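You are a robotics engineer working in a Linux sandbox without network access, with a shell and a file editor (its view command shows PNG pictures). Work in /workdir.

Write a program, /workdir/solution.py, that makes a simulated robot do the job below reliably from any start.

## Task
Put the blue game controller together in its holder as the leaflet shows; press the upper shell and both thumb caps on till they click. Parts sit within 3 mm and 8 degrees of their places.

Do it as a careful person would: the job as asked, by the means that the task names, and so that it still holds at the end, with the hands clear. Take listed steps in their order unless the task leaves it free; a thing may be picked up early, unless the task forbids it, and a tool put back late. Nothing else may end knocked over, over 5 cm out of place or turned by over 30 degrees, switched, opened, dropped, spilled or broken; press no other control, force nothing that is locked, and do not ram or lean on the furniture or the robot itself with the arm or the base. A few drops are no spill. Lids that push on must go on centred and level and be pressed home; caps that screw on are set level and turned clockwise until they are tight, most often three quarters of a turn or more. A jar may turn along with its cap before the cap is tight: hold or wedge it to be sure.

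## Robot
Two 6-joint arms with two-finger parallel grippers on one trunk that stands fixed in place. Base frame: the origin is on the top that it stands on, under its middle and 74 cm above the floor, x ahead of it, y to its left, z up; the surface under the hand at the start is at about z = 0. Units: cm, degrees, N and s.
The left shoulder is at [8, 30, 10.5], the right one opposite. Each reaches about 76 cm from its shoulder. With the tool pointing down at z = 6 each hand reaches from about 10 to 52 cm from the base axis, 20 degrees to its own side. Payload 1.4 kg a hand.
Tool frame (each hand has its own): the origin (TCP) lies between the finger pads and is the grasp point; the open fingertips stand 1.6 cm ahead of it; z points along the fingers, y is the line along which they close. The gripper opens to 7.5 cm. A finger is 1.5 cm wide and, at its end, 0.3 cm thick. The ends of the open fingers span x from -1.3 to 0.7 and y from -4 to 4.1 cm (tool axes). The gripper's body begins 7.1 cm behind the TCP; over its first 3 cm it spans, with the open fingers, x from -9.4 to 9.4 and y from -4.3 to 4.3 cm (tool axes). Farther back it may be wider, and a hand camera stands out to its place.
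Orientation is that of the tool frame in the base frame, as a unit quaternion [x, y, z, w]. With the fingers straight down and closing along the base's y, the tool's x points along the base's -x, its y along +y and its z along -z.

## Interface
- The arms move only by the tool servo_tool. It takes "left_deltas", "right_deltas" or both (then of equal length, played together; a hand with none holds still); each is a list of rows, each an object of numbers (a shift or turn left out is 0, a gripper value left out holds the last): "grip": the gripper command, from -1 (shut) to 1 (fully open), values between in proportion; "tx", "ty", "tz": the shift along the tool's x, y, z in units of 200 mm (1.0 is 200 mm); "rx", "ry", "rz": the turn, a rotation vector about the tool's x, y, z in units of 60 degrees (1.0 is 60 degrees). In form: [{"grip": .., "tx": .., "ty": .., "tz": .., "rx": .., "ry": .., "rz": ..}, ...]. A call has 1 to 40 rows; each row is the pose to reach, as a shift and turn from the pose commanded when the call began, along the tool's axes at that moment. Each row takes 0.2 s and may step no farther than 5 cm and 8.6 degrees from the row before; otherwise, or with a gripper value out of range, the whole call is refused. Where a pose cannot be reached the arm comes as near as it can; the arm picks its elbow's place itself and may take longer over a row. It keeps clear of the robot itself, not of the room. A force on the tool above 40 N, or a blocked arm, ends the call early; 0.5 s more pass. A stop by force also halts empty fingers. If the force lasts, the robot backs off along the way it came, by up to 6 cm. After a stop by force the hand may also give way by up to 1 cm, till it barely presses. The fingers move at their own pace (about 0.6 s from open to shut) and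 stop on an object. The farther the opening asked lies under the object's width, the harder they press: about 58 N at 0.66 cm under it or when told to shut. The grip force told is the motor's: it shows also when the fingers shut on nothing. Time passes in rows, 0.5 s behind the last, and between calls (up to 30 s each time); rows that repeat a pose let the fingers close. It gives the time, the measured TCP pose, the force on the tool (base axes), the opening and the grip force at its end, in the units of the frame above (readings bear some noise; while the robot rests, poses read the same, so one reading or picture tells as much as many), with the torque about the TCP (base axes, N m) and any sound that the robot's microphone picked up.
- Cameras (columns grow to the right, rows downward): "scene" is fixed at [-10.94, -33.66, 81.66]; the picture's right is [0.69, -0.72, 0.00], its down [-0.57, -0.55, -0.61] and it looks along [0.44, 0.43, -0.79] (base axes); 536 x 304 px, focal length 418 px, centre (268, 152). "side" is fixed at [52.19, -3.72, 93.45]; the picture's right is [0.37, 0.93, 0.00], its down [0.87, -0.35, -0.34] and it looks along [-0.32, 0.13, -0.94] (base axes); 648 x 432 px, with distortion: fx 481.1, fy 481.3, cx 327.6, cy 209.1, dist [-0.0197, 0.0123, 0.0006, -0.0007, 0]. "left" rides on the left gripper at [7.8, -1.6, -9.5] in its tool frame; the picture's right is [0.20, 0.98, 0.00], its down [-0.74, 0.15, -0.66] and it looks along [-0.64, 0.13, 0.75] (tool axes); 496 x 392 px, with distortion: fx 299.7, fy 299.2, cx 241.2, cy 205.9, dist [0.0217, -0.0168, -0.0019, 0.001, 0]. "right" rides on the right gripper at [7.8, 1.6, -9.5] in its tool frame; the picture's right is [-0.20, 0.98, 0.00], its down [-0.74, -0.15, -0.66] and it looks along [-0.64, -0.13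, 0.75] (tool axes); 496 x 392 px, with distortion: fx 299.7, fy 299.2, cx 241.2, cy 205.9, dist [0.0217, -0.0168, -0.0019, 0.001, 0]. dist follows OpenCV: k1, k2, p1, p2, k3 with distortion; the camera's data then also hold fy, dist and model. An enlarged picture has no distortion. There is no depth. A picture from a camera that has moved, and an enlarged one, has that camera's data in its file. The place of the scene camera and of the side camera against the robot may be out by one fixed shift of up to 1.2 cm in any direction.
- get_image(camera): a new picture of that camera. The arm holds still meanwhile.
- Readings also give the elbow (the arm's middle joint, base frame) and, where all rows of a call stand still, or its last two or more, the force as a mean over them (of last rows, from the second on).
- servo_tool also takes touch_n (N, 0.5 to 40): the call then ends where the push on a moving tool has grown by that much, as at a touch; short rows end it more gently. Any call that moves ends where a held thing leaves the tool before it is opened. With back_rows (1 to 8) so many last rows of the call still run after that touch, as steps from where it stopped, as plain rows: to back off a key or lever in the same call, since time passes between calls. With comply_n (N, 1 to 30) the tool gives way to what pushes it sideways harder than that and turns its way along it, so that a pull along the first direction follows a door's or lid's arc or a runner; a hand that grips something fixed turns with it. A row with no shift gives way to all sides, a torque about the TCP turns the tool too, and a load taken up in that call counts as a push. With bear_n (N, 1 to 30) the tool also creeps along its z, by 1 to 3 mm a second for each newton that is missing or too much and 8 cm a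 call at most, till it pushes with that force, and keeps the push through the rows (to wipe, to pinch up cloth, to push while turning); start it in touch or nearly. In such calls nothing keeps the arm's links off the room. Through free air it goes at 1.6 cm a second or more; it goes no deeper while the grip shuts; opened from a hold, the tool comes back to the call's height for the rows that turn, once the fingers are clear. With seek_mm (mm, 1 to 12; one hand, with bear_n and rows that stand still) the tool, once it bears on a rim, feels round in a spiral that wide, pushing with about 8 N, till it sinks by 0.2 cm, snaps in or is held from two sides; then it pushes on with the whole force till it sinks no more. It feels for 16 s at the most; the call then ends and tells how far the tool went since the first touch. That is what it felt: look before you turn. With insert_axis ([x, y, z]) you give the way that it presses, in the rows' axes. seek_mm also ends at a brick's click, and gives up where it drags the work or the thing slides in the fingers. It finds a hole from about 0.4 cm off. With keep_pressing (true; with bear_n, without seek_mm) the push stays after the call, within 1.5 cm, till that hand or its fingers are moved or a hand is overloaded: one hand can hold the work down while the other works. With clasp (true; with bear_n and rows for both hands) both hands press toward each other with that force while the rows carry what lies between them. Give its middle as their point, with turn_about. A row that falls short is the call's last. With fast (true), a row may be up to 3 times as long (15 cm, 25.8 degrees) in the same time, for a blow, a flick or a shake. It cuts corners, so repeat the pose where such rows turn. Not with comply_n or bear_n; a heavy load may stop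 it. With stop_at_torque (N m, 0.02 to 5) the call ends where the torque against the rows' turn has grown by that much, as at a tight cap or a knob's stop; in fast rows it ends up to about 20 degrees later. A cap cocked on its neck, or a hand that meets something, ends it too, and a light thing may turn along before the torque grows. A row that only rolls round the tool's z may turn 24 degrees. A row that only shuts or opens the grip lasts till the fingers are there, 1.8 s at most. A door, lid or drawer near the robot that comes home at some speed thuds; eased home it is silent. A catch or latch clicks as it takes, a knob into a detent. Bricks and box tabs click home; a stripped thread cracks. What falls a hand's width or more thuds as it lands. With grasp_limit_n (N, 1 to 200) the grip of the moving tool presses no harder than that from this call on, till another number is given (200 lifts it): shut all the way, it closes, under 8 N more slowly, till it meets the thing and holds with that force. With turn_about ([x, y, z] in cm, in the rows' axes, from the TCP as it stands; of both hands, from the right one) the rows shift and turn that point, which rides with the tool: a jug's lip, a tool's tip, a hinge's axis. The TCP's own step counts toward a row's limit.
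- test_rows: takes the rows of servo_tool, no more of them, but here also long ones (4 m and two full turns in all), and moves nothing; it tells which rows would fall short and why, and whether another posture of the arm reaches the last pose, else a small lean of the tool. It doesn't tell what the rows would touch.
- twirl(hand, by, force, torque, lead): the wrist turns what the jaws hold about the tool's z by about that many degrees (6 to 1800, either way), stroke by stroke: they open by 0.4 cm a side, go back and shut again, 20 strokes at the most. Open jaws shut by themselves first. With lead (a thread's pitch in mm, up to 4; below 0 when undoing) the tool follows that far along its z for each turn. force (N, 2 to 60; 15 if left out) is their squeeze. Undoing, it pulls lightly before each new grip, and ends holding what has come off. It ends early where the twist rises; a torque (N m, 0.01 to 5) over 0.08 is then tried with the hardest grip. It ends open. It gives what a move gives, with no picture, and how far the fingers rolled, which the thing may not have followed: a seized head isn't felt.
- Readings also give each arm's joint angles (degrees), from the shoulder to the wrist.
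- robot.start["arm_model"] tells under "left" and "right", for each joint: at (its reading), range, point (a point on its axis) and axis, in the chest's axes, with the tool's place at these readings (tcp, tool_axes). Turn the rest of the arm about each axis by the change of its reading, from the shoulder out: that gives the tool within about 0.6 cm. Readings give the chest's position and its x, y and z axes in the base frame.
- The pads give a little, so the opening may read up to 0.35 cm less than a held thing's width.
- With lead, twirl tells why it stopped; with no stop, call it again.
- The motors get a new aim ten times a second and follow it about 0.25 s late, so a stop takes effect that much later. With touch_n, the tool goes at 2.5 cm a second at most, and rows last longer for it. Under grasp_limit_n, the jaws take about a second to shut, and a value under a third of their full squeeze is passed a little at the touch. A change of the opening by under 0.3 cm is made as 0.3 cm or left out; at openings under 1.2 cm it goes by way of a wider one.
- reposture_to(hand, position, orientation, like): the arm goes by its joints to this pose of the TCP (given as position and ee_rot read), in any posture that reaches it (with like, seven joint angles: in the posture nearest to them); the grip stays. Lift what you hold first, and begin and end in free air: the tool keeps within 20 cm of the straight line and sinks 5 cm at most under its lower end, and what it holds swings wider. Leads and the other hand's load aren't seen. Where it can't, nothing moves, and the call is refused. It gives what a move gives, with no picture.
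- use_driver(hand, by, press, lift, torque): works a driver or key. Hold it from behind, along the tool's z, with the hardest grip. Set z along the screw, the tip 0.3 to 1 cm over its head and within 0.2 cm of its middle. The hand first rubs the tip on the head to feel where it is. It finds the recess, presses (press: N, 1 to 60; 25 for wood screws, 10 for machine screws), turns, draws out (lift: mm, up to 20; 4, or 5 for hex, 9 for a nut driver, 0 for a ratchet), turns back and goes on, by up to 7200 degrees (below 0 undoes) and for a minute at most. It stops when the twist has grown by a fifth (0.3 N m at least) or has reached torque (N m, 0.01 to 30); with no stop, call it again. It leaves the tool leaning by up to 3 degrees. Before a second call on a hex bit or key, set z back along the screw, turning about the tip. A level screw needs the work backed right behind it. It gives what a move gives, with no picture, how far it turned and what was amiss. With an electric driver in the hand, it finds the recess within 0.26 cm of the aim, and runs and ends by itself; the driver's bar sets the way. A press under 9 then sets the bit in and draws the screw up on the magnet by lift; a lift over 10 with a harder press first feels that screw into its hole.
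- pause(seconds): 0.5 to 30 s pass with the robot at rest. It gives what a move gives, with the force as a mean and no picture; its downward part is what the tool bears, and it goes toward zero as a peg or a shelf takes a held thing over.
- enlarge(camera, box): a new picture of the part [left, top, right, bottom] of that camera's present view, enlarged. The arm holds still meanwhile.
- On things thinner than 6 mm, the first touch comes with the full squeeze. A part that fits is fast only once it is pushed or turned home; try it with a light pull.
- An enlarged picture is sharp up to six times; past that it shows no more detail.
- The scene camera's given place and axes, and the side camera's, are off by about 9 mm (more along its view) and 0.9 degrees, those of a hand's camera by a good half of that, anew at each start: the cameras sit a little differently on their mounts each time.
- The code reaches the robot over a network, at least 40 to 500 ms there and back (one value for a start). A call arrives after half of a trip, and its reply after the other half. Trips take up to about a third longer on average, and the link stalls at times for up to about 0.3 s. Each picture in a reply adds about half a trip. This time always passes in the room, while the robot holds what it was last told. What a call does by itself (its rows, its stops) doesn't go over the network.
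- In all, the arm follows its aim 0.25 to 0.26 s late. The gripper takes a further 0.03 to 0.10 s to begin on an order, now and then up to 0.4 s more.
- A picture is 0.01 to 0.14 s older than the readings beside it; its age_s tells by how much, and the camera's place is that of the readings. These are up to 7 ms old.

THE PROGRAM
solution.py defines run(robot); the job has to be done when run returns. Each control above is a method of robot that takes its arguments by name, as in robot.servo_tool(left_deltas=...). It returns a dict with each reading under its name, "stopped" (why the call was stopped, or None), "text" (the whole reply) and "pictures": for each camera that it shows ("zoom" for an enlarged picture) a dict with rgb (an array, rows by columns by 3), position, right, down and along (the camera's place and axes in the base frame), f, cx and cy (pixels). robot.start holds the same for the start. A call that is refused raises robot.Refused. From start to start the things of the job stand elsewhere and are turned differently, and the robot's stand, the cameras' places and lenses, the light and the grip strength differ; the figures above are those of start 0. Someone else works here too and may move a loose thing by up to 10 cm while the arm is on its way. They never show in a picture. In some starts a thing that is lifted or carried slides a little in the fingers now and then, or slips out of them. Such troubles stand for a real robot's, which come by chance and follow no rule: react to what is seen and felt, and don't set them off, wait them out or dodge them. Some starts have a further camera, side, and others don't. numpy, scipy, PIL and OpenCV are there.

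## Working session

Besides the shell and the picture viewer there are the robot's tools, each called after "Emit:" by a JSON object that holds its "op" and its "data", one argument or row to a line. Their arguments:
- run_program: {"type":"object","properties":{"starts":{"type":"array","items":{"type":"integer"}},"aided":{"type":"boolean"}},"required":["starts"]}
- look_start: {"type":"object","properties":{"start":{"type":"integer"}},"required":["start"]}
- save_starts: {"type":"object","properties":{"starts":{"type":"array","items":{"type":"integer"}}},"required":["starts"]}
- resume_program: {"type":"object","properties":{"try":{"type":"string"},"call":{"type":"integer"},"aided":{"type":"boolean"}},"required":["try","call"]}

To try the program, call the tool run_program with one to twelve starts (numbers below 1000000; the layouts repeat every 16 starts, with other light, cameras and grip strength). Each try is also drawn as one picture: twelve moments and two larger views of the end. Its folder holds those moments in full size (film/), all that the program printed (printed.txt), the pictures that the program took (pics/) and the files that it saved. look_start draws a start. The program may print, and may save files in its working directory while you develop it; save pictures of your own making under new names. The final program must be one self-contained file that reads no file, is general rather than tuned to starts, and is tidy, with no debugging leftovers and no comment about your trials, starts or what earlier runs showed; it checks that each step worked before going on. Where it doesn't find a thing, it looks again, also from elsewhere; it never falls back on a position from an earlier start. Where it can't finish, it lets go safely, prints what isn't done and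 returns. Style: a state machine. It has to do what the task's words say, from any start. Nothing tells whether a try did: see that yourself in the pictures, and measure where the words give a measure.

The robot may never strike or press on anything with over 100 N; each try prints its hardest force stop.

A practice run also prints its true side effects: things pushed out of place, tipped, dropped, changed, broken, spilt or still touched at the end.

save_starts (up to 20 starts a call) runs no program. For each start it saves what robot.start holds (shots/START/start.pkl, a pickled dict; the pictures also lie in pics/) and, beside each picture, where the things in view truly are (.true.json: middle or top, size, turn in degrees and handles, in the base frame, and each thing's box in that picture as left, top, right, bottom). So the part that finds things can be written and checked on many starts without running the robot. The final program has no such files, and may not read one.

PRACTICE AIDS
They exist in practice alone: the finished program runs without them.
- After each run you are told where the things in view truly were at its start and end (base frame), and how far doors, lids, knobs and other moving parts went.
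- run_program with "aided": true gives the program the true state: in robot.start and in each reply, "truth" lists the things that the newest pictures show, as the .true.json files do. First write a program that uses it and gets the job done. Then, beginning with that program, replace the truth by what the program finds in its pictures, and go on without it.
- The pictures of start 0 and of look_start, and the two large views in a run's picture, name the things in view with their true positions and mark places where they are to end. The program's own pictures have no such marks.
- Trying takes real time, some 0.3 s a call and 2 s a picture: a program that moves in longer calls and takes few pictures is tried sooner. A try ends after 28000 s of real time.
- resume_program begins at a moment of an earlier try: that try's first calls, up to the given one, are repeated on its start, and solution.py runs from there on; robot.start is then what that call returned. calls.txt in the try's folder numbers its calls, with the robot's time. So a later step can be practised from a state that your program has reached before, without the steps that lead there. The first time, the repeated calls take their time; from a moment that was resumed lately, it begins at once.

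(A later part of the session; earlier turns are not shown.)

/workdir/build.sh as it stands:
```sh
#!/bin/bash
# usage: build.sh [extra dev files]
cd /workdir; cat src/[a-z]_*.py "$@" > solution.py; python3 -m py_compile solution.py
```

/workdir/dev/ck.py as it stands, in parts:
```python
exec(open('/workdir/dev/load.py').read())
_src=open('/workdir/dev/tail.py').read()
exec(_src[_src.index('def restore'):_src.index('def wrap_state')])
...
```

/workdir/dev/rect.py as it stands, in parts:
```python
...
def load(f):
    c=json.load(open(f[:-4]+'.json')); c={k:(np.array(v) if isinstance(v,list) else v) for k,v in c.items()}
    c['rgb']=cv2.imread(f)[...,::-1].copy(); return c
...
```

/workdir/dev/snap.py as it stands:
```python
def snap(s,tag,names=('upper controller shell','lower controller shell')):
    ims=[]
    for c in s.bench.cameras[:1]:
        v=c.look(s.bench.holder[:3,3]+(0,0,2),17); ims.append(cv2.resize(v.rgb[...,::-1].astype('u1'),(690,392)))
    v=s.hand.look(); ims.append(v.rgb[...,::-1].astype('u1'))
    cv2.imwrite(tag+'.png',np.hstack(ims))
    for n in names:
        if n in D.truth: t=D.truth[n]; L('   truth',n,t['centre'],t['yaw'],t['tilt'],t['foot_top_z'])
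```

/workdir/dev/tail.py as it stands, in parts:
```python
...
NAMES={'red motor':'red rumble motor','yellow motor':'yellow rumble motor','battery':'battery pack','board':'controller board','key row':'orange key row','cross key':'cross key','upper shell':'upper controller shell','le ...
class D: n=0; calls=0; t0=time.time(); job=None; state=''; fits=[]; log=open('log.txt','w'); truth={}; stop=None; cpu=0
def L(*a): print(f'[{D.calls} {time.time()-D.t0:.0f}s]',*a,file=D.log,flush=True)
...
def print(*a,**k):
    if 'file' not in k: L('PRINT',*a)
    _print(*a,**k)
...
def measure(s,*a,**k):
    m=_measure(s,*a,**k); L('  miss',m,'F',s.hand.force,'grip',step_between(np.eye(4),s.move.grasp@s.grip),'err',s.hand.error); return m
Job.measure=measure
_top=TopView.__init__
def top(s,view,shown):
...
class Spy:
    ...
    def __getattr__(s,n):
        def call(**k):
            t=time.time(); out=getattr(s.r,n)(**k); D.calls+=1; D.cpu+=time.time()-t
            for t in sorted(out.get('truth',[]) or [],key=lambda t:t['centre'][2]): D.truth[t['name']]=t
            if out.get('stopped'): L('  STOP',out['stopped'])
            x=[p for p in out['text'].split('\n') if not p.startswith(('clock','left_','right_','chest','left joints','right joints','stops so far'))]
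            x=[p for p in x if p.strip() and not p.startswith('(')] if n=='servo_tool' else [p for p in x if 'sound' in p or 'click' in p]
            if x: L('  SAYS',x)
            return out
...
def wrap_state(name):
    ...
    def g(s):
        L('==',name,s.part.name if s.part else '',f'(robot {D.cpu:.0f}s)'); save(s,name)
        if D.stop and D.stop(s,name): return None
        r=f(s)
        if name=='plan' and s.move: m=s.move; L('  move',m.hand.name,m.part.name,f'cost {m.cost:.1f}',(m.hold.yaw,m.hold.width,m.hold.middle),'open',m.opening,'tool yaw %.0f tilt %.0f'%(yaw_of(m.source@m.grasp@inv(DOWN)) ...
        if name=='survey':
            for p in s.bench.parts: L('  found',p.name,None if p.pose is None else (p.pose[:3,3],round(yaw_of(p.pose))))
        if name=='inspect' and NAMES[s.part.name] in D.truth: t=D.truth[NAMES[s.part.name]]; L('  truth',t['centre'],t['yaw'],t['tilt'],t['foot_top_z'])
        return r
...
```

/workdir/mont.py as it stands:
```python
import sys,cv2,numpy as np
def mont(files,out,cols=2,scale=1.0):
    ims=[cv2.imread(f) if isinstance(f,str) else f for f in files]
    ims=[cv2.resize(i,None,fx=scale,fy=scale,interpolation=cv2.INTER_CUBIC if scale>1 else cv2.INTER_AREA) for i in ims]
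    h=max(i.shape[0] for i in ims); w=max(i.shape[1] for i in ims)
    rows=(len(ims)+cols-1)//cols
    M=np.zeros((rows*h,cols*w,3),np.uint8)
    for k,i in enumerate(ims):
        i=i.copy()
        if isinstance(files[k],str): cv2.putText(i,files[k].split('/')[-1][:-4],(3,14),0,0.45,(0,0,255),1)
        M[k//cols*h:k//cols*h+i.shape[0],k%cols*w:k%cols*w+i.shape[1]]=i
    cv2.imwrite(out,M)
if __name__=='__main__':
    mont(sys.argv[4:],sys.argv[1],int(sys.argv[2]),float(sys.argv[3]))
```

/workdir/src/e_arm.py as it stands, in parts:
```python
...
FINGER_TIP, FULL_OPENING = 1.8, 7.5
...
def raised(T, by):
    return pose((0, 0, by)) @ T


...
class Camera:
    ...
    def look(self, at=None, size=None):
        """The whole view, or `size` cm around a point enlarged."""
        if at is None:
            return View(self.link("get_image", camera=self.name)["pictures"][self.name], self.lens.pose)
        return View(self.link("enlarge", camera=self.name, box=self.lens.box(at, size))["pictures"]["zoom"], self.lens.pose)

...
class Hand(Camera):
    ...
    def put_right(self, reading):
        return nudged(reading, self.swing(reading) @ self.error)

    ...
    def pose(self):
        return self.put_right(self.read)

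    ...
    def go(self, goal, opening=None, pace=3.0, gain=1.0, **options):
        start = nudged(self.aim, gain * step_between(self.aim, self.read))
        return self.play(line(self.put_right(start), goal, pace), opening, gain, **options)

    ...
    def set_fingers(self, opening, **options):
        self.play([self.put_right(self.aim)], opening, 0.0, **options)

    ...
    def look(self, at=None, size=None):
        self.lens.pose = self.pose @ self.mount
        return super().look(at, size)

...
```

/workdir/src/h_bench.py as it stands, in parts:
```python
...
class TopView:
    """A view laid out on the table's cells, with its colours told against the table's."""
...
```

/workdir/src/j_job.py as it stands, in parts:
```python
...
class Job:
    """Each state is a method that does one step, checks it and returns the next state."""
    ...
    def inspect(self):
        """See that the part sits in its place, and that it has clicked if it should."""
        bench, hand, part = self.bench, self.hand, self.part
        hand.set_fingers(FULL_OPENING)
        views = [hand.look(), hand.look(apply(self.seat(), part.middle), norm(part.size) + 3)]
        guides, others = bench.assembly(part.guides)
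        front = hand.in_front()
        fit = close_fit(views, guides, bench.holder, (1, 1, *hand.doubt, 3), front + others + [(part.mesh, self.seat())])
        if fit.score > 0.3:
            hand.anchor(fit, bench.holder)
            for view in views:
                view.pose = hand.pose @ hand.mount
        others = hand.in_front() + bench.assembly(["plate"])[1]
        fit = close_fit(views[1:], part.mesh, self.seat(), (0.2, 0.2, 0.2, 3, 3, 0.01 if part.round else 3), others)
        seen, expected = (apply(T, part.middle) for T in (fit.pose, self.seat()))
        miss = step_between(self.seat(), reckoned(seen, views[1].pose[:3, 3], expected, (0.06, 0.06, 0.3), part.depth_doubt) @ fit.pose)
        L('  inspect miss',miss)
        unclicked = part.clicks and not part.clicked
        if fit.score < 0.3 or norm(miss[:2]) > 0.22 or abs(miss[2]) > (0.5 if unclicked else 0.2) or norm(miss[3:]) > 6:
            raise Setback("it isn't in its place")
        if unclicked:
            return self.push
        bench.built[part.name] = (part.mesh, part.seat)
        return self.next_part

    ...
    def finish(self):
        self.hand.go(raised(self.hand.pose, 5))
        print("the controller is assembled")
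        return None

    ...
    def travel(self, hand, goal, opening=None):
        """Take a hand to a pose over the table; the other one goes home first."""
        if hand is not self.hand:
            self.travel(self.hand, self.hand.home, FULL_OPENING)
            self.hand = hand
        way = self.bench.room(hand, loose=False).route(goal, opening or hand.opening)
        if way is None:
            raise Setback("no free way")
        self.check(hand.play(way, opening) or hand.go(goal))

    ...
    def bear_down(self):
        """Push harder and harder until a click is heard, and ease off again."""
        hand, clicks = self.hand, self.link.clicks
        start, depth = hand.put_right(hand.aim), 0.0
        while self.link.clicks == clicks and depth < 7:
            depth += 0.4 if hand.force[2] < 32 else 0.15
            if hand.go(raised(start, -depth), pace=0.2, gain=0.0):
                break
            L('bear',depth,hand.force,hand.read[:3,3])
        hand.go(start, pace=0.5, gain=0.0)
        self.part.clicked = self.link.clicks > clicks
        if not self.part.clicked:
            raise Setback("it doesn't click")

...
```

Emit:
{"op": "resume_program", "data": {
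  "try": "029_start14",
  "call": 535,
  "aided": true
}}

```text
start 14: the program ran to its end; ended at 772 s after 125 calls; force stops 0; side effects: none; picture: runs/030_start14/film.png
truly, at the start (base frame, cm): red rumble motor middle [23.6, 7.5, 1.2], turned 67.0 degrees; yellow rumble motor middle [28.5, 33.9, 1.2], turned -85.0 degrees; battery pack middle [17.2, 17.7, 0.6], turned -85.0 degrees; controller board middle [37.7, 30.8, 1.1], turned -180.0 degrees; cross key middle [14.5, 1.6, 0.9], turned -145.0 degrees; orange key row middle [45.6, 7.5, 0.9], turned 1.0 degrees; upper controller shell middle [38.6, -7.8, 1.0], turned 89.0 degrees; thumb cap middle [29.3, -4.7, 0.9], turned 112.0 degrees; thumb cap middle [23.9, 0.6, 0.9], turned -120.0 degrees; keypad board middle [47.0, -30.0, 2.4], turned -90.0 degrees; key switch middle [33.2, -30.5, 0.8], turned -90.0 degrees; long board rest middle [47.0, -30.0, 0.7], turned -90.0 degrees; key switch middle [32.8, -25.5, 0.8], turned -90.0 degrees; small board rest middle [46.5, 36.0, 0.7], turned -90.0 degrees; key switch middle [33.2, -20.5, 0.8], turned -90.0 degrees; lower controller shell middle [36.8, 17.0, 1.7], turned -90.0 degrees
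truly, at the end (base frame, cm): controller board middle [38.5, 16.9, 3.2], turned -91.0 degrees; cross key middle [37.8, 16.9, 3.2], turned -91.0 degrees; orange key row middle [40.0, 16.9, 3.2], turned -91.0 degrees; upper controller shell middle [36.8, 17.0, 2.8], turned -90.0 degrees; thumb cap middle [38.4, 11.9, 4.3], turned 172.0 degrees; thumb cap middle [38.6, 21.9, 4.3], turned -61.0 degrees; lower controller shell middle [36.8, 17.0, 1.7], turned -90.0 degrees; keypad board middle [47.0, -30.0, 2.4], turned -90.0 degrees; key switch middle [33.2, -30.5, 0.8], turned -90.0 degrees; long board rest middle [47.0, -30.0, 0.7], turned -90.0 degrees; key switch middle [32.8, -25.5, 0.8], turned -90.0 degrees; key switch middle [33.2, -20.5, 0.8], turned -90.0 degrees; key switch middle [27.0, -30.5, 0.8], turned -90.0 degrees; key switch middle [27.4, -25.5, 0.8], turned -90.0 degrees; keypad case middle [36.2, -45.0, 1.0], turned -90.0 degrees; key switch middle [27.0, -20.5, 0.8], turned -90.0 degrees
the controller is assembled
```

```bash
cd /workdir && ./lg 030 '#' 170
```

```text
[535 28s] == grasp left thumb cap (robot 0s)
[548 38s] == carry left thumb cap (robot 9s)
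[552 43s] miss [ 0.52 0.01 2.91 -0.74 -0.68 0.3 ] F [-4.7 2. -1.4] grip [-0.03 0. 0.12 0.37 -0.43 0.15]
[552 43s] == insert left thumb cap (robot 13s)
[556 48s] miss [ 0.03 -0.13 1.04 -0.19 0.51 -0.32] F [ 1. -0.1 -0.1] grip [-0.02 -0.01 0.12 0.28 -0.52 0.15]
[559 52s] miss [-0.05 0.01 0.81 0.22 0.69 -0.31] F [ 2.1 -0.3 1.1] grip [-0.02 -0.02 0.13 0.07 -0.57 0.15]
[563 59s] miss [-0.09 0.01 0.58 -0.56 -1.62 -0.19] F [ 2.5 -0.5 5.6] grip [ 0. -0. 0.16 1.28 -1.21 0.15]
[567 70s] miss [ 0.06 0.13 -0.03 1.35 -0.41 0.32] F [ 5.4 -0.6 4. ] grip [-0.02 -0.02 0.17 0.9 -0.14 0.16]
[567 70s] == release left thumb cap (robot 36s)
[571 76s] == inspect left thumb cap (robot 42s)
[574 79s] inspect miss [ 0.02 -0.06 0.02 0.25 0.3 0. ]
[574 79s] truth [38.5, 21.9, 4.4] -60.0 0 [3.5, 5.2]
[574 79s] == push left thumb cap (robot 44s)
[580 87s] bear 0.4 [-2.5 0.6 0.9] [38.56 22.18 6.8 ]
[581 89s] bear 0.8 [1.1 0.6 5. ] [38.51 22.12 6.77]
[582 91s] bear 1.2000000000000002 [ 3. -0.6 7.7] [38.5 22.11 6.74]
[583 93s] bear 1.6 [ 4.4 -0.1 10.3] [38.49 22.09 6.72]
[584 95s] bear 2.0 [ 1.5 0.2 10.6] [38.47 22.08 6.71]
[585 97s] bear 2.4 [ 1.6 0. 12.8] [38.45 22.06 6.68]
[586 99s] bear 2.8 [ 0.7 -0.2 14.3] [38.45 22.04 6.66]
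[587 101s] bear 3.1999999999999997 [ 1.2 0.2 15.7] [38.47 22.07 6.62]
[588 104s] bear 3.5999999999999996 [ 1.2 0.5 17.7] [38.47 22.06 6.59]
[589 106s] SAYS ['heard: snap']
[589 106s] bear 3.9999999999999996 [ 0.1 0.9 17.8] [38.46 22.08 6.5 ]
[591 111s] == inspect left thumb cap (robot 75s)
[594 114s] inspect miss [ 0.01 0.03 -0.02 -0.19 0.01 -0. ]
[594 114s] truth [38.5, 22.0, 4.3] -61.0 0 [3.4, 5.1]
[594 114s] == next_part left thumb cap (robot 77s)
[594 114s] == search right thumb cap (robot 77s)
[598 121s] == plan right thumb cap (robot 81s)
[598 121s] move left right thumb cap cost 1.0 (60, 2.0, (0.0, 0.0)) open 3.6 tool yaw -90 tilt 0 from [29.93 -3.51 0. ] spot None
[598 121s] == approach right thumb cap (robot 81s)
[602 125s] == grasp right thumb cap (robot 85s)
[615 135s] == carry right thumb cap (robot 94s)
[619 141s] miss [-0.42 -0.33 3.74 0.47 0.44 0.09] F [ 4.7 -3.4 1.4] grip [-0.08 -0.12 -0.16 -0.38 -0.5 0.14]
[619 141s] == insert right thumb cap (robot 98s)
[623 146s] miss [ 0.15 0.09 1.39 -0.64 -0.31 0.19] F [-0.2 -0.3 0.7] grip [-0.08 -0.13 -0.15 -0.36 -0.49 0.14]
[626 150s] miss [ 0.09 0.13 1.24 -0.43 0.09 0.28] F [-2.9 2.4 -0.7] grip [-0.08 -0.13 -0.15 -0.33 -0.43 0.14]
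[629 155s] miss [ 0.05 0.05 1.1 -0.11 -0.17 -0.04] F [ 0.4 -1. 0.8] grip [-0.08 -0.13 -0.15 -0.28 -0.39 0.15]
[633 163s] miss [ 0.07 -0.01 0.04 -0. 0.51 -0.09] F [-1.6 0.9 0.7] grip [-0.09 -0.14 -0.15 -0.79 -0.37 0.14]
[633 163s] == release right thumb cap (robot 116s)
[637 169s] == inspect right thumb cap (robot 122s)
[640 172s] inspect miss [ 0.02 0.01 0.11 -0.16 0.51 -0. ]
[640 172s] truth [38.5, 12.0, 4.4] 172.0 0 [3.5, 5.2]
[640 172s] == push right thumb cap (robot 124s)
[644 179s] bear 0.4 [ 3.7 -2.4 5.3] [38.77 12.09 6.89]
[645 181s] bear 0.8 [ 1.4 -0.1 4.9] [38.74 12.07 6.87]
[646 183s] bear 1.2000000000000002 [ 2.1 -1.3 7.8] [38.74 12.09 6.86]
[647 185s] bear 1.6 [ 2. -1.5 8.5] [38.71 12.12 6.84]
[648 187s] bear 2.0 [ 3.5 -2.1 11. ] [38.7 12.12 6.82]
[649 189s] bear 2.4 [ 3.5 -3. 10.7] [38.69 12.14 6.81]
[650 191s] bear 2.8 [ 2.3 -2.7 15.1] [38.67 12.08 6.75]
[651 193s] bear 3.1999999999999997 [-0.9 -0.7 13.9] [38.69 12.1 6.72]
[652 195s] bear 3.5999999999999996 [ 1.7 -1.4 15.9] [38.69 12.12 6.68]
[653 197s] bear 3.9999999999999996 [ 1.5 -2.1 18. ] [38.67 12.12 6.66]
[654 200s] SAYS ['heard: snap']
[654 200s] bear 4.3999999999999995 [ 2.5 -2.2 19.9] [38.69 12.13 6.58]
[656 205s] == inspect right thumb cap (robot 157s)
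[659 208s] inspect miss [-0.01 -0.02 -0.03 -0.01 0.95 -0. ]
[659 208s] truth [38.6, 21.9, 4.3] -61.0 0 [3.4, 5.1]
[659 208s] == next_part right thumb cap (robot 159s)
[659 208s] == finish (robot 159s)
[660 209s] SAYS ['left hand out of reach, approached as far as the arm can: row 2 (row 2: joint 4 at its end (1 is at the shoulder); short by 0.9 cm and 0.0 degrees)']
[660 209s] PRINT the controller is assembled
[660 209s] END
```

```bash
cd /workdir
python3 - <<'EOF'
p='src/j_job.py'; s=open(p).read()
s=s.replace("            L('bear',depth,hand.force,hand.read[:3,3])\n","").replace("        L('  inspect miss',miss)\n","")
s=s.replace("depth < 7:\n            depth += 0.4 if hand.force[2] < 32 else 0.15","depth < 10:\n            depth += 0.6 if hand.force[2] < 30 else 0.2")
s=s.replace("        self.hand.go(raised(self.hand.pose, 5))\n","        self.travel(self.hand, self.hand.home, FULL_OPENING)\n")
open(p,'w').write(s)
p='dev/tail.py'; s=open(p).read()
s=s.replace("            if out.get('stopped'): L(","            D.fmax=max(D.fmax,out.get('left_ft_force',[0,0,0])[2]); D.clock=out.get('clock',0)\n            if out.get('stopped'): L(")
s=s.replace("class D: n=0;","class D: fmax=0; clock=0; n=0;")
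s=s.replace("_top=TopView.__init__","""_bear=Job.bear_down
def bear(s):
    D.fmax=0
    try: _bear(s)
    finally: L('  bore',D.fmax)
Job.bear_down=bear
_reck=reckoned
def reckoned(seen,eye,expected,*a):
    T=_reck(seen,eye,expected,*a)
    if sys._getframe(1).f_code.co_name!='fit_held': L('  reckoned off',seen+T[:3,3]-expected,'shift',T[:3,3])
    return T
def post(s):
    b=s.bench; ims=[]
    for c in b.cameras+[s.hand]: ims.append(cv2.resize(c.look().rgb[...,::-1].astype('u1'),(600,392)))
    for c in b.cameras+[s.hand]: ims.append(cv2.resize(c.look(s.hand.pose[:3,3]-(0,0,2),16).rgb[...,::-1].astype('u1'),(600,392)))
    k=len(ims)//2; cv2.imwrite('post.jpg',np.vstack([np.hstack(ims[:k]),np.hstack(ims[k:])]))
    if s.part and NAMES[s.part.name] in D.truth: t=D.truth[NAMES[s.part.name]]; L('  truth',t['name'],t['centre'],t['yaw'],t['tilt'],t['foot_top_z'],'hand',s.hand.pose[:3,3],s.hand.opening)
    return True
_top=TopView.__init__""")
s=s.replace("f'(robot {D.cpu:.0f}s)'","f'(t {D.clock:.0f})'")
open(p,'w').write(s)
EOF
cat > dev/r.py <<'EOF'
D.stop=lambda s,n: (n in ('recover','give_up') or D.calls>1100) and post(s)
EOF
./build.sh dev/tail.py dev/r.py
```

```text
(no output)
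```

Emit:
{"op": "run_program", "data": {
  "starts": [0,1,2,3,4,5],
  "aided": true
}}

```text
start 0: the program ran to its end; ended at 590 s after 638 calls; force stops 0; side effects: none; picture: runs/031_start0/film.png
truly, at the start (base frame, cm): red rumble motor middle [34.8, 17.3, 1.2], turned -2.0 degrees; yellow rumble motor middle [11.7, 13.7, 1.2], turned -55.0 degrees; battery pack middle [35.9, 5.2, 0.6], turned -165.0 degrees; controller board middle [26.3, 35.8, 1.1], turned -5.0 degrees; cross key middle [44.2, -16.1, 0.9], turned -142.0 degrees; orange key row middle [17.3, 4.2, 0.9], turned 3.0 degrees; upper controller shell middle [23.8, -11.8, 1.0], turned -80.0 degrees; thumb cap middle [39.9, 20.4, 0.9], turned -136.0 degrees; thumb cap middle [30.4, 24.6, 0.9], turned -95.0 degrees; small board rest middle [36.5, 31.0, 0.7], turned -90.0 degrees; keypad board middle [37.0, -35.0, 2.4], turned -90.0 degrees; key switch middle [22.8, -30.5, 0.8], turned -90.0 degrees; key switch middle [23.2, -25.5, 0.8], turned -90.0 degrees; key switch middle [23.2, -35.5, 0.8], turned -90.0 degrees; leaflet middle [53.6, 12.0, 13.3], turned -90.0 degrees; lower controller shell middle [26.8, 12.0, 1.7], turned -90.0 degrees
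truly, at the end (base frame, cm): controller board middle [28.5, 12.0, 3.2], turned -91.0 degrees; cross key middle [27.7, 12.0, 3.2], turned 89.0 degrees; orange key row middle [29.9, 12.0, 3.2], turned -90.0 degrees; upper controller shell middle [26.8, 12.0, 2.8], turned -90.0 degrees; thumb cap middle [28.4, 7.0, 4.3], turned -77.0 degrees; thumb cap middle [28.6, 17.0, 4.3], turned -125.0 degrees; small board rest middle [36.5, 31.0, 0.7], turned -90.0 degrees; keypad board middle [37.0, -35.0, 2.4], turned -90.0 degrees; key switch middle [22.8, -30.5, 0.8], turned -90.0 degrees; key switch middle [23.2, -25.5, 0.8], turned -90.0 degrees; key switch middle [23.2, -35.5, 0.8], turned -90.0 degrees; leaflet middle [53.6, 12.0, 13.3], turned -90.0 degrees; lower controller shell middle [26.8, 12.0, 1.7], turned -90.0 degrees; leaflet middle [53.6, -50.0, 13.3], turned -90.0 degrees; key switch middle [17.4, -30.5, 0.8], turned -90.0 degrees; key switch middle [17.0, -25.5, 0.8], turned -90.0 degrees
the controller is assembled

start 1: the program ran to its end; ended at 611 s after 519 calls; force stops 0; side effects: none; picture: runs/031_start1/film.png
truly, at the start (base frame, cm): red rumble motor middle [28.3, 14.8, 1.2], turned -44.0 degrees; yellow rumble motor middle [32.1, 48.1, 1.2], turned 52.0 degrees; battery pack middle [23.5, 31.6, 0.6], turned -59.0 degrees; controller board middle [23.1, 46.5, 1.1], turned 66.0 degrees; cross key middle [39.4, 4.2, 0.9], turned -119.0 degrees; orange key row middle [27.8, -6.2, 0.9], turned 145.0 degrees; upper controller shell middle [19.5, 6.9, 1.0], turned -86.0 degrees; thumb cap middle [45.1, 13.2, 0.9], turned -7.0 degrees; thumb cap middle [48.4, 20.9, 0.9], turned -16.0 degrees; keypad board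 middle [47.0, -25.0, 2.4], turned -90.0 degrees; lower controller shell middle [36.8, 22.0, 1.7], turned -90.0 degrees; key switch middle [33.2, -25.5, 0.8], turned -90.0 degrees; keypad case middle [36.2, -40.0, 1.0], turned -90.0 degrees; key switch middle [32.8, -20.5, 0.8], turned -90.0 degrees; small board rest middle [46.5, 41.0, 0.7], turned -90.0 degrees; key switch middle [27.0, -25.5, 0.8], turned -90.0 degrees
truly, at the end (base frame, cm): red rumble motor middle [34.2, 27.9, 2.1], turned -49.0 degrees; yellow rumble motor middle [34.2, 16.0, 2.1], turned 54.0 degrees; battery pack middle [38.4, 22.0, 1.5], turned -90.0 degrees; controller board middle [38.5, 21.9, 3.2], turned -91.0 degrees; cross key middle [37.7, 22.0, 3.2], turned -1.0 degrees; orange key row middle [39.9, 21.9, 3.2], turned -91.0 degrees; upper controller shell middle [36.7, 21.9, 2.8], turned -90.0 degrees; thumb cap middle [38.5, 26.9, 4.3], turned 80.0 degrees; thumb cap middle [38.4, 16.9, 4.3], turned 73.0 degrees; keypad board middle [47.0, -25.0, 2.4], turned -90.0 degrees; lower controller shell middle [36.7, 21.9, 1.7], turned -90.0 degrees; key switch middle [33.2, -25.5, 0.8], turned -90.0 degrees; keypad case middle [36.2, -40.0, 1.0], turned -90.0 degrees; key switch middle [32.8, -20.5, 0.8], turned -90.0 degrees; small board rest middle [46.5, 41.0, 0.7], turned -90.0 degrees; key switch middle [27.0, -25.5, 0.8], turned -90.0 degrees
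the controller is assembled

start 2: the program ran to its end; ended at 183 s after 193 calls; force stops 0; side effects: none; picture: runs/031_start2/film.png
truly, at the start (base frame, cm): red rumble motor middle [23.5, 9.4, 1.2], turned -37.0 degrees; yellow rumble motor middle [25.0, 32.5, 1.2], turned -89.0 degrees; battery pack middle [19.9, 22.9, 0.6], turned -139.0 degrees; controller board middle [39.6, 34.1, 2.3], turned -41.0 degrees; cross key middle [9.8, 9.2, 0.9], turned -68.0 degrees; orange key row middle [19.5, -15.7, 0.9], turned 168.0 degrees; upper controller shell middle [31.6, -10.4, 1.0], turned -72.0 degrees; thumb cap middle [18.0, -8.5, 0.9], turned -147.0 degrees; thumb cap middle [20.3, 15.4, 0.9], turned -114.0 degrees; small board rest middle [39.8, 28.8, 0.7], turned -109.0 degrees; keypad board middle [42.0, -35.0, 2.4], turned -90.0 degrees; long board rest middle [42.0, -35.0, 0.7], turned -90.0 degrees; key switch middle [27.8, -30.5, 0.8], turned -90.0 degrees; key switch middle [28.2, -25.5, 0.8], turned -90.0 degrees; key switch middle [28.2, -35.5, 0.8], turned -90.0 degrees; key switch middle [22.0, -25.5, 0.8], turned -90.0 degrees
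truly, at the end (base frame, cm): red rumble motor middle [29.3, 17.9, 2.1], turned -67.0 degrees; yellow rumble motor middle [29.2, 6.1, 2.1], turned -133.0 degrees; battery pack middle [33.5, 11.9, 1.5], turned -90.0 degrees; controller board middle [39.6, 34.1, 2.3], turned -41.0 degrees; cross key middle [9.8, 9.2, 0.9], turned -68.0 degrees; orange key row middle [19.5, -15.7, 0.9], turned 168.0 degrees; upper controller shell middle [31.6, -10.4, 1.0], turned -72.0 degrees; thumb cap middle [18.0, -8.5, 0.9], turned -147.0 degrees; thumb cap middle [20.3, 15.4, 0.9], turned -114.0 degrees; small board rest middle [39.8, 28.8, 0.7], turned -109.0 degrees; keypad board middle [42.0, -35.0, 2.4], turned -90.0 degrees; long board rest middle [42.0, -35.0, 0.7], turned -90.0 degrees; key switch middle [27.8, -30.5, 0.8], turned -90.0 degrees; key switch middle [28.2, -25.5, 0.8], turned -90.0 degrees; key switch middle [28.2, -35.5, 0.8], turned -90.0 degrees; key switch middle [22.0, -25.5, 0.8], turned -90.0 degrees
board: it no longer lies where it was seen

start 3: the program ran to its end; ended at 127 s after 124 calls; force stops 0; side effects: none; picture: runs/031_start3/film.png
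truly, at the start (base frame, cm): red rumble motor middle [44.0, 24.4, 1.2], turned -179.0 degrees; yellow rumble motor middle [19.0, 31.0, 1.2], turned -131.0 degrees; battery pack middle [22.8, 37.6, 0.6], turned 142.0 degrees; controller board middle [38.4, 38.6, 1.1], turned -171.0 degrees; cross key middle [32.4, 9.0, 0.9], turned -158.0 degrees; orange key row middle [28.2, 29.0, 0.9], turned 64.0 degrees; upper controller shell middle [36.0, -5.1, 1.0], turned 149.0 degrees; thumb cap middle [22.6, 13.1, 0.9], turned 42.0 degrees; thumb cap middle [22.4, 21.5, 0.9], turned -176.0 degrees; lower controller shell middle [36.8, 22.0, 1.7], turned -90.0 degrees; small board rest middle [45.5, 34.5, 0.7], turned -101.0 degrees; keypad board middle [47.0, -25.0, 2.4], turned -90.0 degrees; key switch middle [33.2, -25.5, 0.8], turned -90.0 degrees; long board rest middle [47.0, -25.0, 0.7], turned -90.0 degrees; keypad case middle [36.2, -40.0, 1.0], turned -90.0 degrees; key switch middle [32.8, -20.5, 0.8], turned -90.0 degrees
truly, at the end (base frame, cm): red rumble motor middle [34.3, 27.9, 2.1], turned -179.0 degrees; yellow rumble motor middle [19.0, 31.0, 1.2], turned -131.0 degrees; battery pack middle [22.8, 37.6, 0.6], turned 142.0 degrees; controller board middle [38.4, 38.6, 1.1], turned -171.0 degrees; cross key middle [32.4, 9.0, 0.9], turned -158.0 degrees; orange key row middle [28.2, 29.0, 0.9], turned 64.0 degrees; upper controller shell middle [36.0, -5.1, 1.0], turned 149.0 degrees; thumb cap middle [22.6, 13.1, 0.9], turned 42.0 degrees; thumb cap middle [22.4, 21.5, 0.9], turned -176.0 degrees; keypad board middle [47.0, -25.0, 2.4], turned -90.0 degrees; key switch middle [33.2, -25.5, 0.8], turned -90.0 degrees; long board rest middle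 [47.0, -25.0, 0.7], turned -90.0 degrees; keypad case middle [36.2, -40.0, 1.0], turned -90.0 degrees; key switch middle [32.8, -20.5, 0.8], turned -90.0 degrees; key switch middle [27.0, -25.5, 0.8], turned -90.0 degrees; key switch middle [33.2, -15.5, 0.8], turned -90.0 degrees
yellow motor: the fingers hold 0.0 cm, not 2.0

start 4: the program ran to its end; ended at 306 s after 225 calls; force stops 0; side effects: none; picture: runs/031_start4/film.png
truly, at the start (base frame, cm): red rumble motor middle [39.0, 39.5, 1.2], turned 83.0 degrees; yellow rumble motor middle [21.1, 39.5, 1.2], turned -130.0 degrees; battery pack middle [34.8, 30.7, 0.6], turned -79.0 degrees; controller board middle [36.0, 30.3, 2.2], turned 178.0 degrees; cross key middle [34.5, -3.1, 0.9], turned -56.0 degrees; orange key row middle [27.1, -5.9, 0.9], turned -124.0 degrees; upper controller shell middle [19.7, 13.4, 1.0], turned -172.0 degrees; thumb cap middle [48.1, 7.7, 0.9], turned -91.0 degrees; thumb cap middle [48.7, 20.3, 0.9], turned 156.0 degrees; small board rest middle [46.5, 31.0, 0.7], turned -90.0 degrees; key switch middle [32.8, -30.5, 0.8], turned -90.0 degrees; keypad board middle [47.0, -35.0, 2.4], turned -90.0 degrees; key switch middle [33.2, -25.5, 0.8], turned -90.0 degrees; key switch middle [33.2, -35.5, 0.8], turned -90.0 degrees; long board rest middle [47.0, -35.0, 0.7], turned -90.0 degrees; key switch middle [27.4, -30.5, 0.8], turned -90.0 degrees
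truly, at the end (base frame, cm): red rumble motor middle [34.2, 17.9, 2.1], turned 66.0 degrees; yellow rumble motor middle [34.2, 6.1, 2.1], turned -130.0 degrees; battery pack middle [34.8, 30.7, 0.6], turned -79.0 degrees; controller board middle [36.0, 30.3, 2.2], turned 178.0 degrees; cross key middle [34.5, -3.1, 0.9], turned -56.0 degrees; orange key row middle [27.1, -5.9, 0.9], turned -124.0 degrees; upper controller shell middle [19.7, 13.4, 1.0], turned -172.0 degrees; thumb cap middle [48.1, 7.7, 0.9], turned -91.0 degrees; thumb cap middle [48.7, 20.3, 0.9], turned 156.0 degrees; key switch middle [32.8, -30.5, 0.8], turned -90.0 degrees; keypad board middle [47.0, -35.0, 2.4], turned -90.0 degrees; key switch middle [33.2, -25.5, 0.8], turned -90.0 degrees; key switch middle [33.2, -35.5, 0.8], turned -90.0 degrees; long board rest middle [47.0, -35.0, 0.7], turned -90.0 degrees; key switch middle [27.4, -30.5, 0.8], turned -90.0 degrees; key switch middle [27.0, -25.5, 0.8], turned -90.0 degrees
battery: not found

start 5: the program ran to its end; ended at 577 s after 498 calls; force stops 1, the hardest at 40 N; side effects: gp upper is still touched; picture: runs/031_start5/film.png
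truly, at the start (base frame, cm): red rumble motor middle [12.6, -0.5, 1.2], turned 64.0 degrees; yellow rumble motor middle [25.0, 39.2, 1.2], turned -55.0 degrees; battery pack middle [23.4, 5.5, 0.6], turned 101.0 degrees; controller board middle [44.3, 36.4, 2.0], turned 112.0 degrees; cross key middle [24.7, 17.8, 0.9], turned 168.0 degrees; orange key row middle [59.8, -13.0, 0.9], turned -153.0 degrees; upper controller shell middle [32.6, -8.7, 1.0], turned -107.0 degrees; thumb cap middle [47.0, 5.5, 0.9], turned 83.0 degrees; thumb cap middle [15.6, 7.7, 0.9], turned 145.0 degrees; small board rest middle [44.7, 28.6, 0.7], turned -102.0 degrees; key switch middle [32.8, -30.5, 0.8], turned -90.0 degrees; keypad board middle [47.0, -35.0, 2.4], turned -90.0 degrees; key switch middle [33.2, -25.5, 0.8], turned -90.0 degrees; key switch middle [33.2, -35.5, 0.8], turned -90.0 degrees; long board rest middle [47.0, -35.0, 0.7], turned -90.0 degrees; key switch middle [27.4, -30.5, 0.8], turned -90.0 degrees
truly, at the end (base frame, cm): controller board middle [38.6, 11.9, 3.1], turned -90.0 degrees; cross key middle [37.8, 11.9, 3.2], turned -180.0 degrees; orange key row middle [40.0, 11.9, 3.2], turned -90.0 degrees; upper controller shell middle [36.9, 12.0, 2.9], turned -90.0 degrees; thumb cap middle [47.0, 5.5, 0.9], turned 83.0 degrees; thumb cap middle [15.6, 7.7, 0.9], turned 145.0 degrees; lower controller shell middle [36.8, 12.0, 1.7], turned -90.0 degrees; key switch middle [32.8, -30.5, 0.8], turned -90.0 degrees; keypad board middle [47.0, -35.0, 2.4], turned -90.0 degrees; key switch middle [33.2, -25.5, 0.8], turned -90.0 degrees; key switch middle [33.2, -35.5, 0.8], turned -90.0 degrees; long board rest middle [47.0, -35.0, 0.7], turned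 -90.0 degrees; key switch middle [27.4, -30.5, 0.8], turned -90.0 degrees; key switch middle [27.0, -25.5, 0.8], turned -90.0 degrees; small board rest middle [44.7, 28.5, 0.7], turned -102.0 degrees; key switch middle [27.0, -35.5, 0.8], turned -90.0 degrees
upper shell: it doesn't click
```

```bash
cd /workdir; ls runs | tail -6; for r in runs/031*; do echo "## $r"; tail -5 $r/log.txt | cut -c1-170; done
```

```text
031_start0
031_start1
031_start2
031_start3
031_start4
031_start5
## runs/031_start0
[636 730s]   truth [28.6, 17.0, 4.3] -125.0 0 [3.4, 5.1]
[636 730s] == next_part right thumb cap (t 0)
[636 730s] == finish  (t 0)
[638 732s] PRINT the controller is assembled
[638 732s] END
## runs/031_start1
[517 742s]   truth [38.4, 16.9, 4.3] 73.0 0 [3.4, 5.1]
[517 742s] == next_part right thumb cap (t 0)
[517 742s] == finish  (t 0)
[519 744s] PRINT the controller is assembled
[519 744s] END
## runs/031_start2
[187 251s]    #115 locate board score 0.36 n 544 at [39.31 34.54 -0.14] yaw -39.0 tilt 2.3 moved [ 0.03  0.05 -0.14 -1.06  2.09  1.04] left
[187 251s] PRINT board: it no longer lies where it was seen
[187 251s] == recover board (t 0)
[193 255s]   truth controller board [39.6, 34.1, 2.3] -41.0 17 [-0.1, 4.6] hand [39.75 33.81  7.26] 3.99
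[193 255s] END
## runs/031_start3
[117 179s]   SAYS ["left hand out of reach, approached as far as the arm can: row 1 (row 1: the arm would meet the robot's body; short by 2.8 cm and 0.0 degrees)"]
[118 180s] PRINT yellow motor: the fingers hold 0.0 cm, not 2.0
[118 180s] == recover yellow motor (t 126)
[124 182s]   truth yellow rumble motor [19.0, 31.0, 1.2] -131.0 0 [0.0, 2.3] hand [19.28 31.27  7.57] 0.0
[124 182s] END
## runs/031_start4
[219 404s]    #165 locate battery score 0.25 n 228 at [54.62 30.28  0.39] yaw 90.5 tilt 1.6 moved [-0.   -0.32  0.39 -0.01 -1.59  0.53] side
[219 404s] PRINT battery: not found
[219 404s] == recover battery (t 0)
[225 407s]   truth battery pack [34.8, 30.7, 0.6] -79.0 0 [0.0, 1.1] hand [35.57 30.23 19.93] 7.43
[225 407s] END
## runs/031_start5
[492 653s]   bore 38.1
[492 653s] PRINT upper shell: it doesn't click
[492 653s] == recover upper shell (t 575)
[498 661s]   truth upper controller shell [36.9, 12.0, 2.9] -90.0 0 [1.9, 3.9] hand [38.55 11.83  4.14] 5.57
[498 661s] END
```

```bash
cd /workdir
./lg 031_start5 '#' 170 | sed -n '/== plan upper/,$p'; ./lg 031_start3 'zzz' 200 | sed -n '/== plan yellow/,$p'
```

```text
[409 515s] == plan upper shell (t 0)
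[409 515s] move right upper shell cost 0.1 (180, 5.59, (0, 1.83)) open 7.1899999999999995 tool yaw 73 tilt 0 from [32.38 -8.84 0. ] spot (array([18.91, -5. ]), -90)
[409 515s] == approach upper shell (t 0)
[415 521s] == grasp upper shell (t 0)
[428 532s] == set_aside upper shell (t 494)
[437 544s] == plan upper shell (t 504)
[437 544s] move left upper shell cost 0.5 (0, 5.59, (0, 1.83)) open 7.1899999999999995 tool yaw -90 tilt 0 from [18.94 -5.05 0. ] spot None
[437 544s] == approach upper shell (t 504)
[443 550s] == grasp upper shell (t 0)
[456 560s] == carry upper shell (t 526)
[460 568s] miss [-0.25 0.03 4.62 0.03 -0.19 0.1 ] F [-2.3 1.1 -0.4] grip [ 0.12 -0.02 0.17 0.49 0.03 -0.18]
[460 568s] == insert upper shell (t 0)
[464 576s] miss [-0.14 -0.05 0.82 -0.2 0.66 -0.47] F [ 0.1 -0.6 0.3] grip [ 0.15 -0.02 0.17 0.02 -0.12 -0.23]
[467 583s] miss [-0.02 -0. 0.69 0.1 0.13 -0.16] F [-4.7 1.6 -1. ] grip [ 0.15 -0.02 0.16 0.16 -0.1 -0.22]
[471 593s] miss [ 0.06 -0.05 0.09 -0.34 0.17 -0.15] F [ 1. -1. 3.3] grip [ 0.15 -0.02 0.16 -0.17 -0.15 -0.24]
[471 593s] == press upper shell (t 0)
[491 650s] STOP stopped in row 2 (left hand): the force on the tool passed its limit at 40 N (the readings are from after the stop); the commanded pose is now the measure
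[491 650s] SAYS ['stopped in row 2 (left hand): the force on the tool passed its limit at 40 N (the readings are from after the stop); the commanded pose is now the measu
[492 653s] bore 38.1
[492 653s] PRINT upper shell: it doesn't click
[492 653s] == recover upper shell (t 575)
[498 661s] truth upper controller shell [36.9, 12.0, 2.9] -90.0 0 [1.9, 3.9] hand [38.55 11.83 4.14] 5.57
[498 661s] END
[103 171s] == plan yellow motor (t 0)
[103 171s] move left yellow motor cost 1.8 (60, 1.98, (0.0, 0.0)) open 3.58 tool yaw -0 tilt 0 from [19. 31.39 0. ] spot None
[103 171s] == approach yellow motor (t 0)
[105 172s] SAYS ["left hand out of reach, approached as far as the arm can: row 1 (row 1: the arm would meet the robot's body; short by 0.6 cm and 0.0 degrees)"]
[106 173s] #82 locate yellow motor score 0.72 n 210 at [18.98 31.06 0.06] yaw -60.0 tilt 0.0 moved [-0.08 -0.04 0.06 0.02 -0.04 0. ] left
[107 174s] == grasp yellow motor (t 0)
[108 174s] SAYS ["left hand out of reach, approached as far as the arm can: row 1 (row 1: the arm would meet the robot's body; short by 1.3 cm and 1.0 degrees)"]
[109 175s] #84 grasp yellow motor score 0.72 n 461 at [18.97 31.06 0.02] yaw -60.0 tilt 0.1 moved [-0. -0. 0.02 0.02 -0.13 -0. ] 
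[110 176s] SAYS ["left hand out of reach, approached as far as the arm can: row 1 (row 1: the arm would meet the robot's body; short by 3.0 cm and 1.0 degrees)"]
[111 176s] #85 grasp yellow motor score 0.72 n 464 at [18.96 31.05 -0. ] yaw -60.0 tilt 0.1 moved [ 0.01 -0. -0. 0.01 -0.1 -0. ] 
[112 177s] SAYS ["left hand out of reach, approached as far as the arm can: row 1 (row 1: the arm would meet the robot's body; short by 0.9 cm and 0.0 degrees)"]
[113 177s] #86 grasp yellow motor score 0.72 n 470 at [18.94 31.05 0. ] yaw -60.0 tilt 0.1 moved [-0.01 -0. 0. 0.01 -0.08 0. ] 
[114 178s] SAYS ["left hand out of reach, approached as far as the arm can: row 1 (row 1: the arm would meet the robot's body; short by 1.7 cm and 0.0 degrees)"]
[115 178s] SAYS ["left hand out of reach, approached as far as the arm can: row 1 (row 1: the arm would meet the robot's body; short by 2.8 cm and 0.0 degrees)"]
[116 179s] SAYS ["left hand out of reach, approached as far as the arm can: row 1 (row 1: the arm would meet the robot's body; short by 2.8 cm and 0.0 degrees)"]
[117 179s] SAYS ["left hand out of reach, approached as far as the arm can: row 1 (row 1: the arm would meet the robot's body; short by 2.8 cm and 0.0 degrees)"]
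[118 180s] PRINT yellow motor: the fingers hold 0.0 cm, not 2.0
[118 180s] == recover yellow motor (t 126)
[124 182s] truth yellow rumble motor [19.0, 31.0, 1.2] -131.0 0 [0.0, 2.3] hand [19.28 31.27 7.57] 0.0
[124 182s] END
```

View /workdir/runs/031_start5/post.jpg

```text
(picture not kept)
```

```bash
cd /workdir && cat > dev/r.py <<'EOF'
RESUME=('/workdir/runs/031_start5',471,'exp')
def exp(s):
    h=s.hand; start=h.put_right(h.aim); h.set_fingers(0,grasp_limit_n=200)
    for d in (0.6,1.2,1.8,2.4):
        h.go(raised(start,-d),pace=0.3,gain=0.0); L('bear',d,h.force,h.read[:3,3])
    s.measure(); snap(s,'a0')
    for dx,dy in ((-.5,0),(-1,0),(0,0),(0,.8),(0,-.8),(.8,0),(0,0)):
        h.go(pose((dx,dy,-2.4))@start,pace=0.3,gain=0.0); L('wig',dx,dy,h.force,h.read[:3,3])
        if s.link.clicks: break
    s.measure(); snap(s,'a1')
Job.exp=exp
EOF
./build.sh dev/tail.py dev/snap.py dev/r.py
```

```text
(no output)
```

Emit:
{"op": "resume_program", "data": {
  "try": "031_start5",
  "call": 471,
  "aided": true
}}

```text
start 5: the program ran to its end; ended at 568 s after 20 calls; force stops 0; side effects: gp upper is still touched; picture: runs/032_start5/film.png
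truly, at the start (base frame, cm): red rumble motor middle [12.6, -0.5, 1.2], turned 64.0 degrees; yellow rumble motor middle [25.0, 39.2, 1.2], turned -55.0 degrees; battery pack middle [23.4, 5.5, 0.6], turned 101.0 degrees; controller board middle [44.3, 36.4, 2.0], turned 112.0 degrees; cross key middle [24.7, 17.8, 0.9], turned 168.0 degrees; orange key row middle [59.8, -13.0, 0.9], turned -153.0 degrees; upper controller shell middle [32.6, -8.7, 1.0], turned -107.0 degrees; thumb cap middle [47.0, 5.5, 0.9], turned 83.0 degrees; thumb cap middle [15.6, 7.7, 0.9], turned 145.0 degrees; small board rest middle [44.7, 28.6, 0.7], turned -102.0 degrees; key switch middle [32.8, -30.5, 0.8], turned -90.0 degrees; keypad board middle [47.0, -35.0, 2.4], turned -90.0 degrees; key switch middle [33.2, -25.5, 0.8], turned -90.0 degrees; key switch middle [33.2, -35.5, 0.8], turned -90.0 degrees; long board rest middle [47.0, -35.0, 0.7], turned -90.0 degrees; key switch middle [27.4, -30.5, 0.8], turned -90.0 degrees
truly, at the end (base frame, cm): red rumble motor middle [34.2, 18.0, 2.0], turned 94.0 degrees; yellow rumble motor middle [34.4, 6.1, 2.0], turned 155.0 degrees; battery pack middle [38.5, 12.1, 1.5], turned 90.0 degrees; controller board middle [38.5, 12.1, 3.2], turned -90.0 degrees; cross key middle [37.7, 12.1, 3.2], turned -180.0 degrees; orange key row middle [39.9, 12.1, 3.2], turned -89.0 degrees; upper controller shell middle [36.8, 12.1, 2.8], turned -90.0 degrees; thumb cap middle [47.0, 5.5, 0.9], turned 83.0 degrees; thumb cap middle [15.6, 7.7, 0.9], turned 145.0 degrees; lower controller shell middle [36.8, 12.1, 1.6], turned -90.0 degrees; key switch middle [32.8, -30.5, 0.8], turned -90.0 degrees; keypad board middle [47.0, -35.0, 2.4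], turned -90.0 degrees; key switch middle [33.2, -25.5, 0.8], turned -90.0 degrees; key switch middle [33.2, -35.5, 0.8], turned -90.0 degrees; long board rest middle [47.0, -35.0, 0.7], turned -90.0 degrees; key switch middle [27.4, -30.5, 0.8], turned -90.0 degrees
```

```bash
cd /workdir && ./lg 032 '#' 170
```

```text
[473 361s] bear 0.6 [ 2.4 -2.6 6.7] [38.69 11.91 4.1 ]
[474 363s] bear 1.2 [ 3. -2.1 10.7] [38.68 11.92 4.06]
[475 365s] bear 1.8 [ 3.4 -3.3 12.3] [38.69 11.9 3.97]
[476 368s] bear 2.4 [ 2.3 -4.7 15. ] [38.69 11.89 3.94]
[478 372s] miss [ 0.02 -0.02 0.06 -0.44 -0.52 -0.33] F [ 2.3 -4.7 15. ] grip [ 0.14 -0.02 0.17 -0.35 0.07 -0.25]
[480 377s] truth upper controller shell [36.8, 12.1, 2.8] -90.0 1 [1.8, 3.9]
[480 377s] truth lower controller shell [36.8, 12.1, 1.6] -90.0 0 [0.6, 2.7]
[481 380s] wig -0.5 0 [ 2.3 -2.2 15.7] [38.59 11.82 4.02]
[482 383s] wig -1 0 [ 4.7 -3.2 15.9] [38.48 11.73 4.12]
[483 386s] wig 0 0 [-1.4 0.5 13.2] [38.68 11.85 3.94]
[484 388s] wig 0 0.8 [ 1.8 -4.5 14.7] [38.69 11.97 3.99]
[485 393s] wig 0 -0.8 [-3.2 2.7 11.7] [38.61 11.64 3.91]
[486 395s] wig 0.8 0 [-3.9 0.2 12.8] [38.8 11.87 3.91]
[487 398s] wig 0 0 [-0.8 -0.2 13.5] [38.7 11.78 3.94]
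[489 401s] miss [ 0.06 -0.05 0.07 -0.2 -0.45 0.23] F [-0.8 -0.2 13.5] grip [ 0.1 -0.03 0.19 -0.51 1.26 -0.19]
[491 406s] truth upper controller shell [36.8, 12.1, 2.8] -90.0 1 [1.8, 3.9]
[491 406s] truth lower controller shell [36.8, 12.1, 1.6] -90.0 0 [0.6, 2.7]
[491 406s] END
```

```bash
cd /workdir && python3 mont.py /tmp/m.png 1 1.3 runs/032_start5/a0.png; python3 - <<'EOF'
import json,glob
for f in sorted(glob.glob('/workdir/shots/5/pics/*.true.json'))[:1]:
    d=json.load(open(f)); print(d.keys())
    for t in d['things']:
        if 'shell' in t['name']: print(t)
EOF
```

```text
dict_keys(['time_s', 'things'])
{'name': 'upper controller shell', 'centre': [32.6, -8.7, 1.0], 'size': [15.9, 9.1, 1.9], 'yaw': -107.0, 'tilt': 0, 'foot_top_z': [0.0, 1.9]}
```

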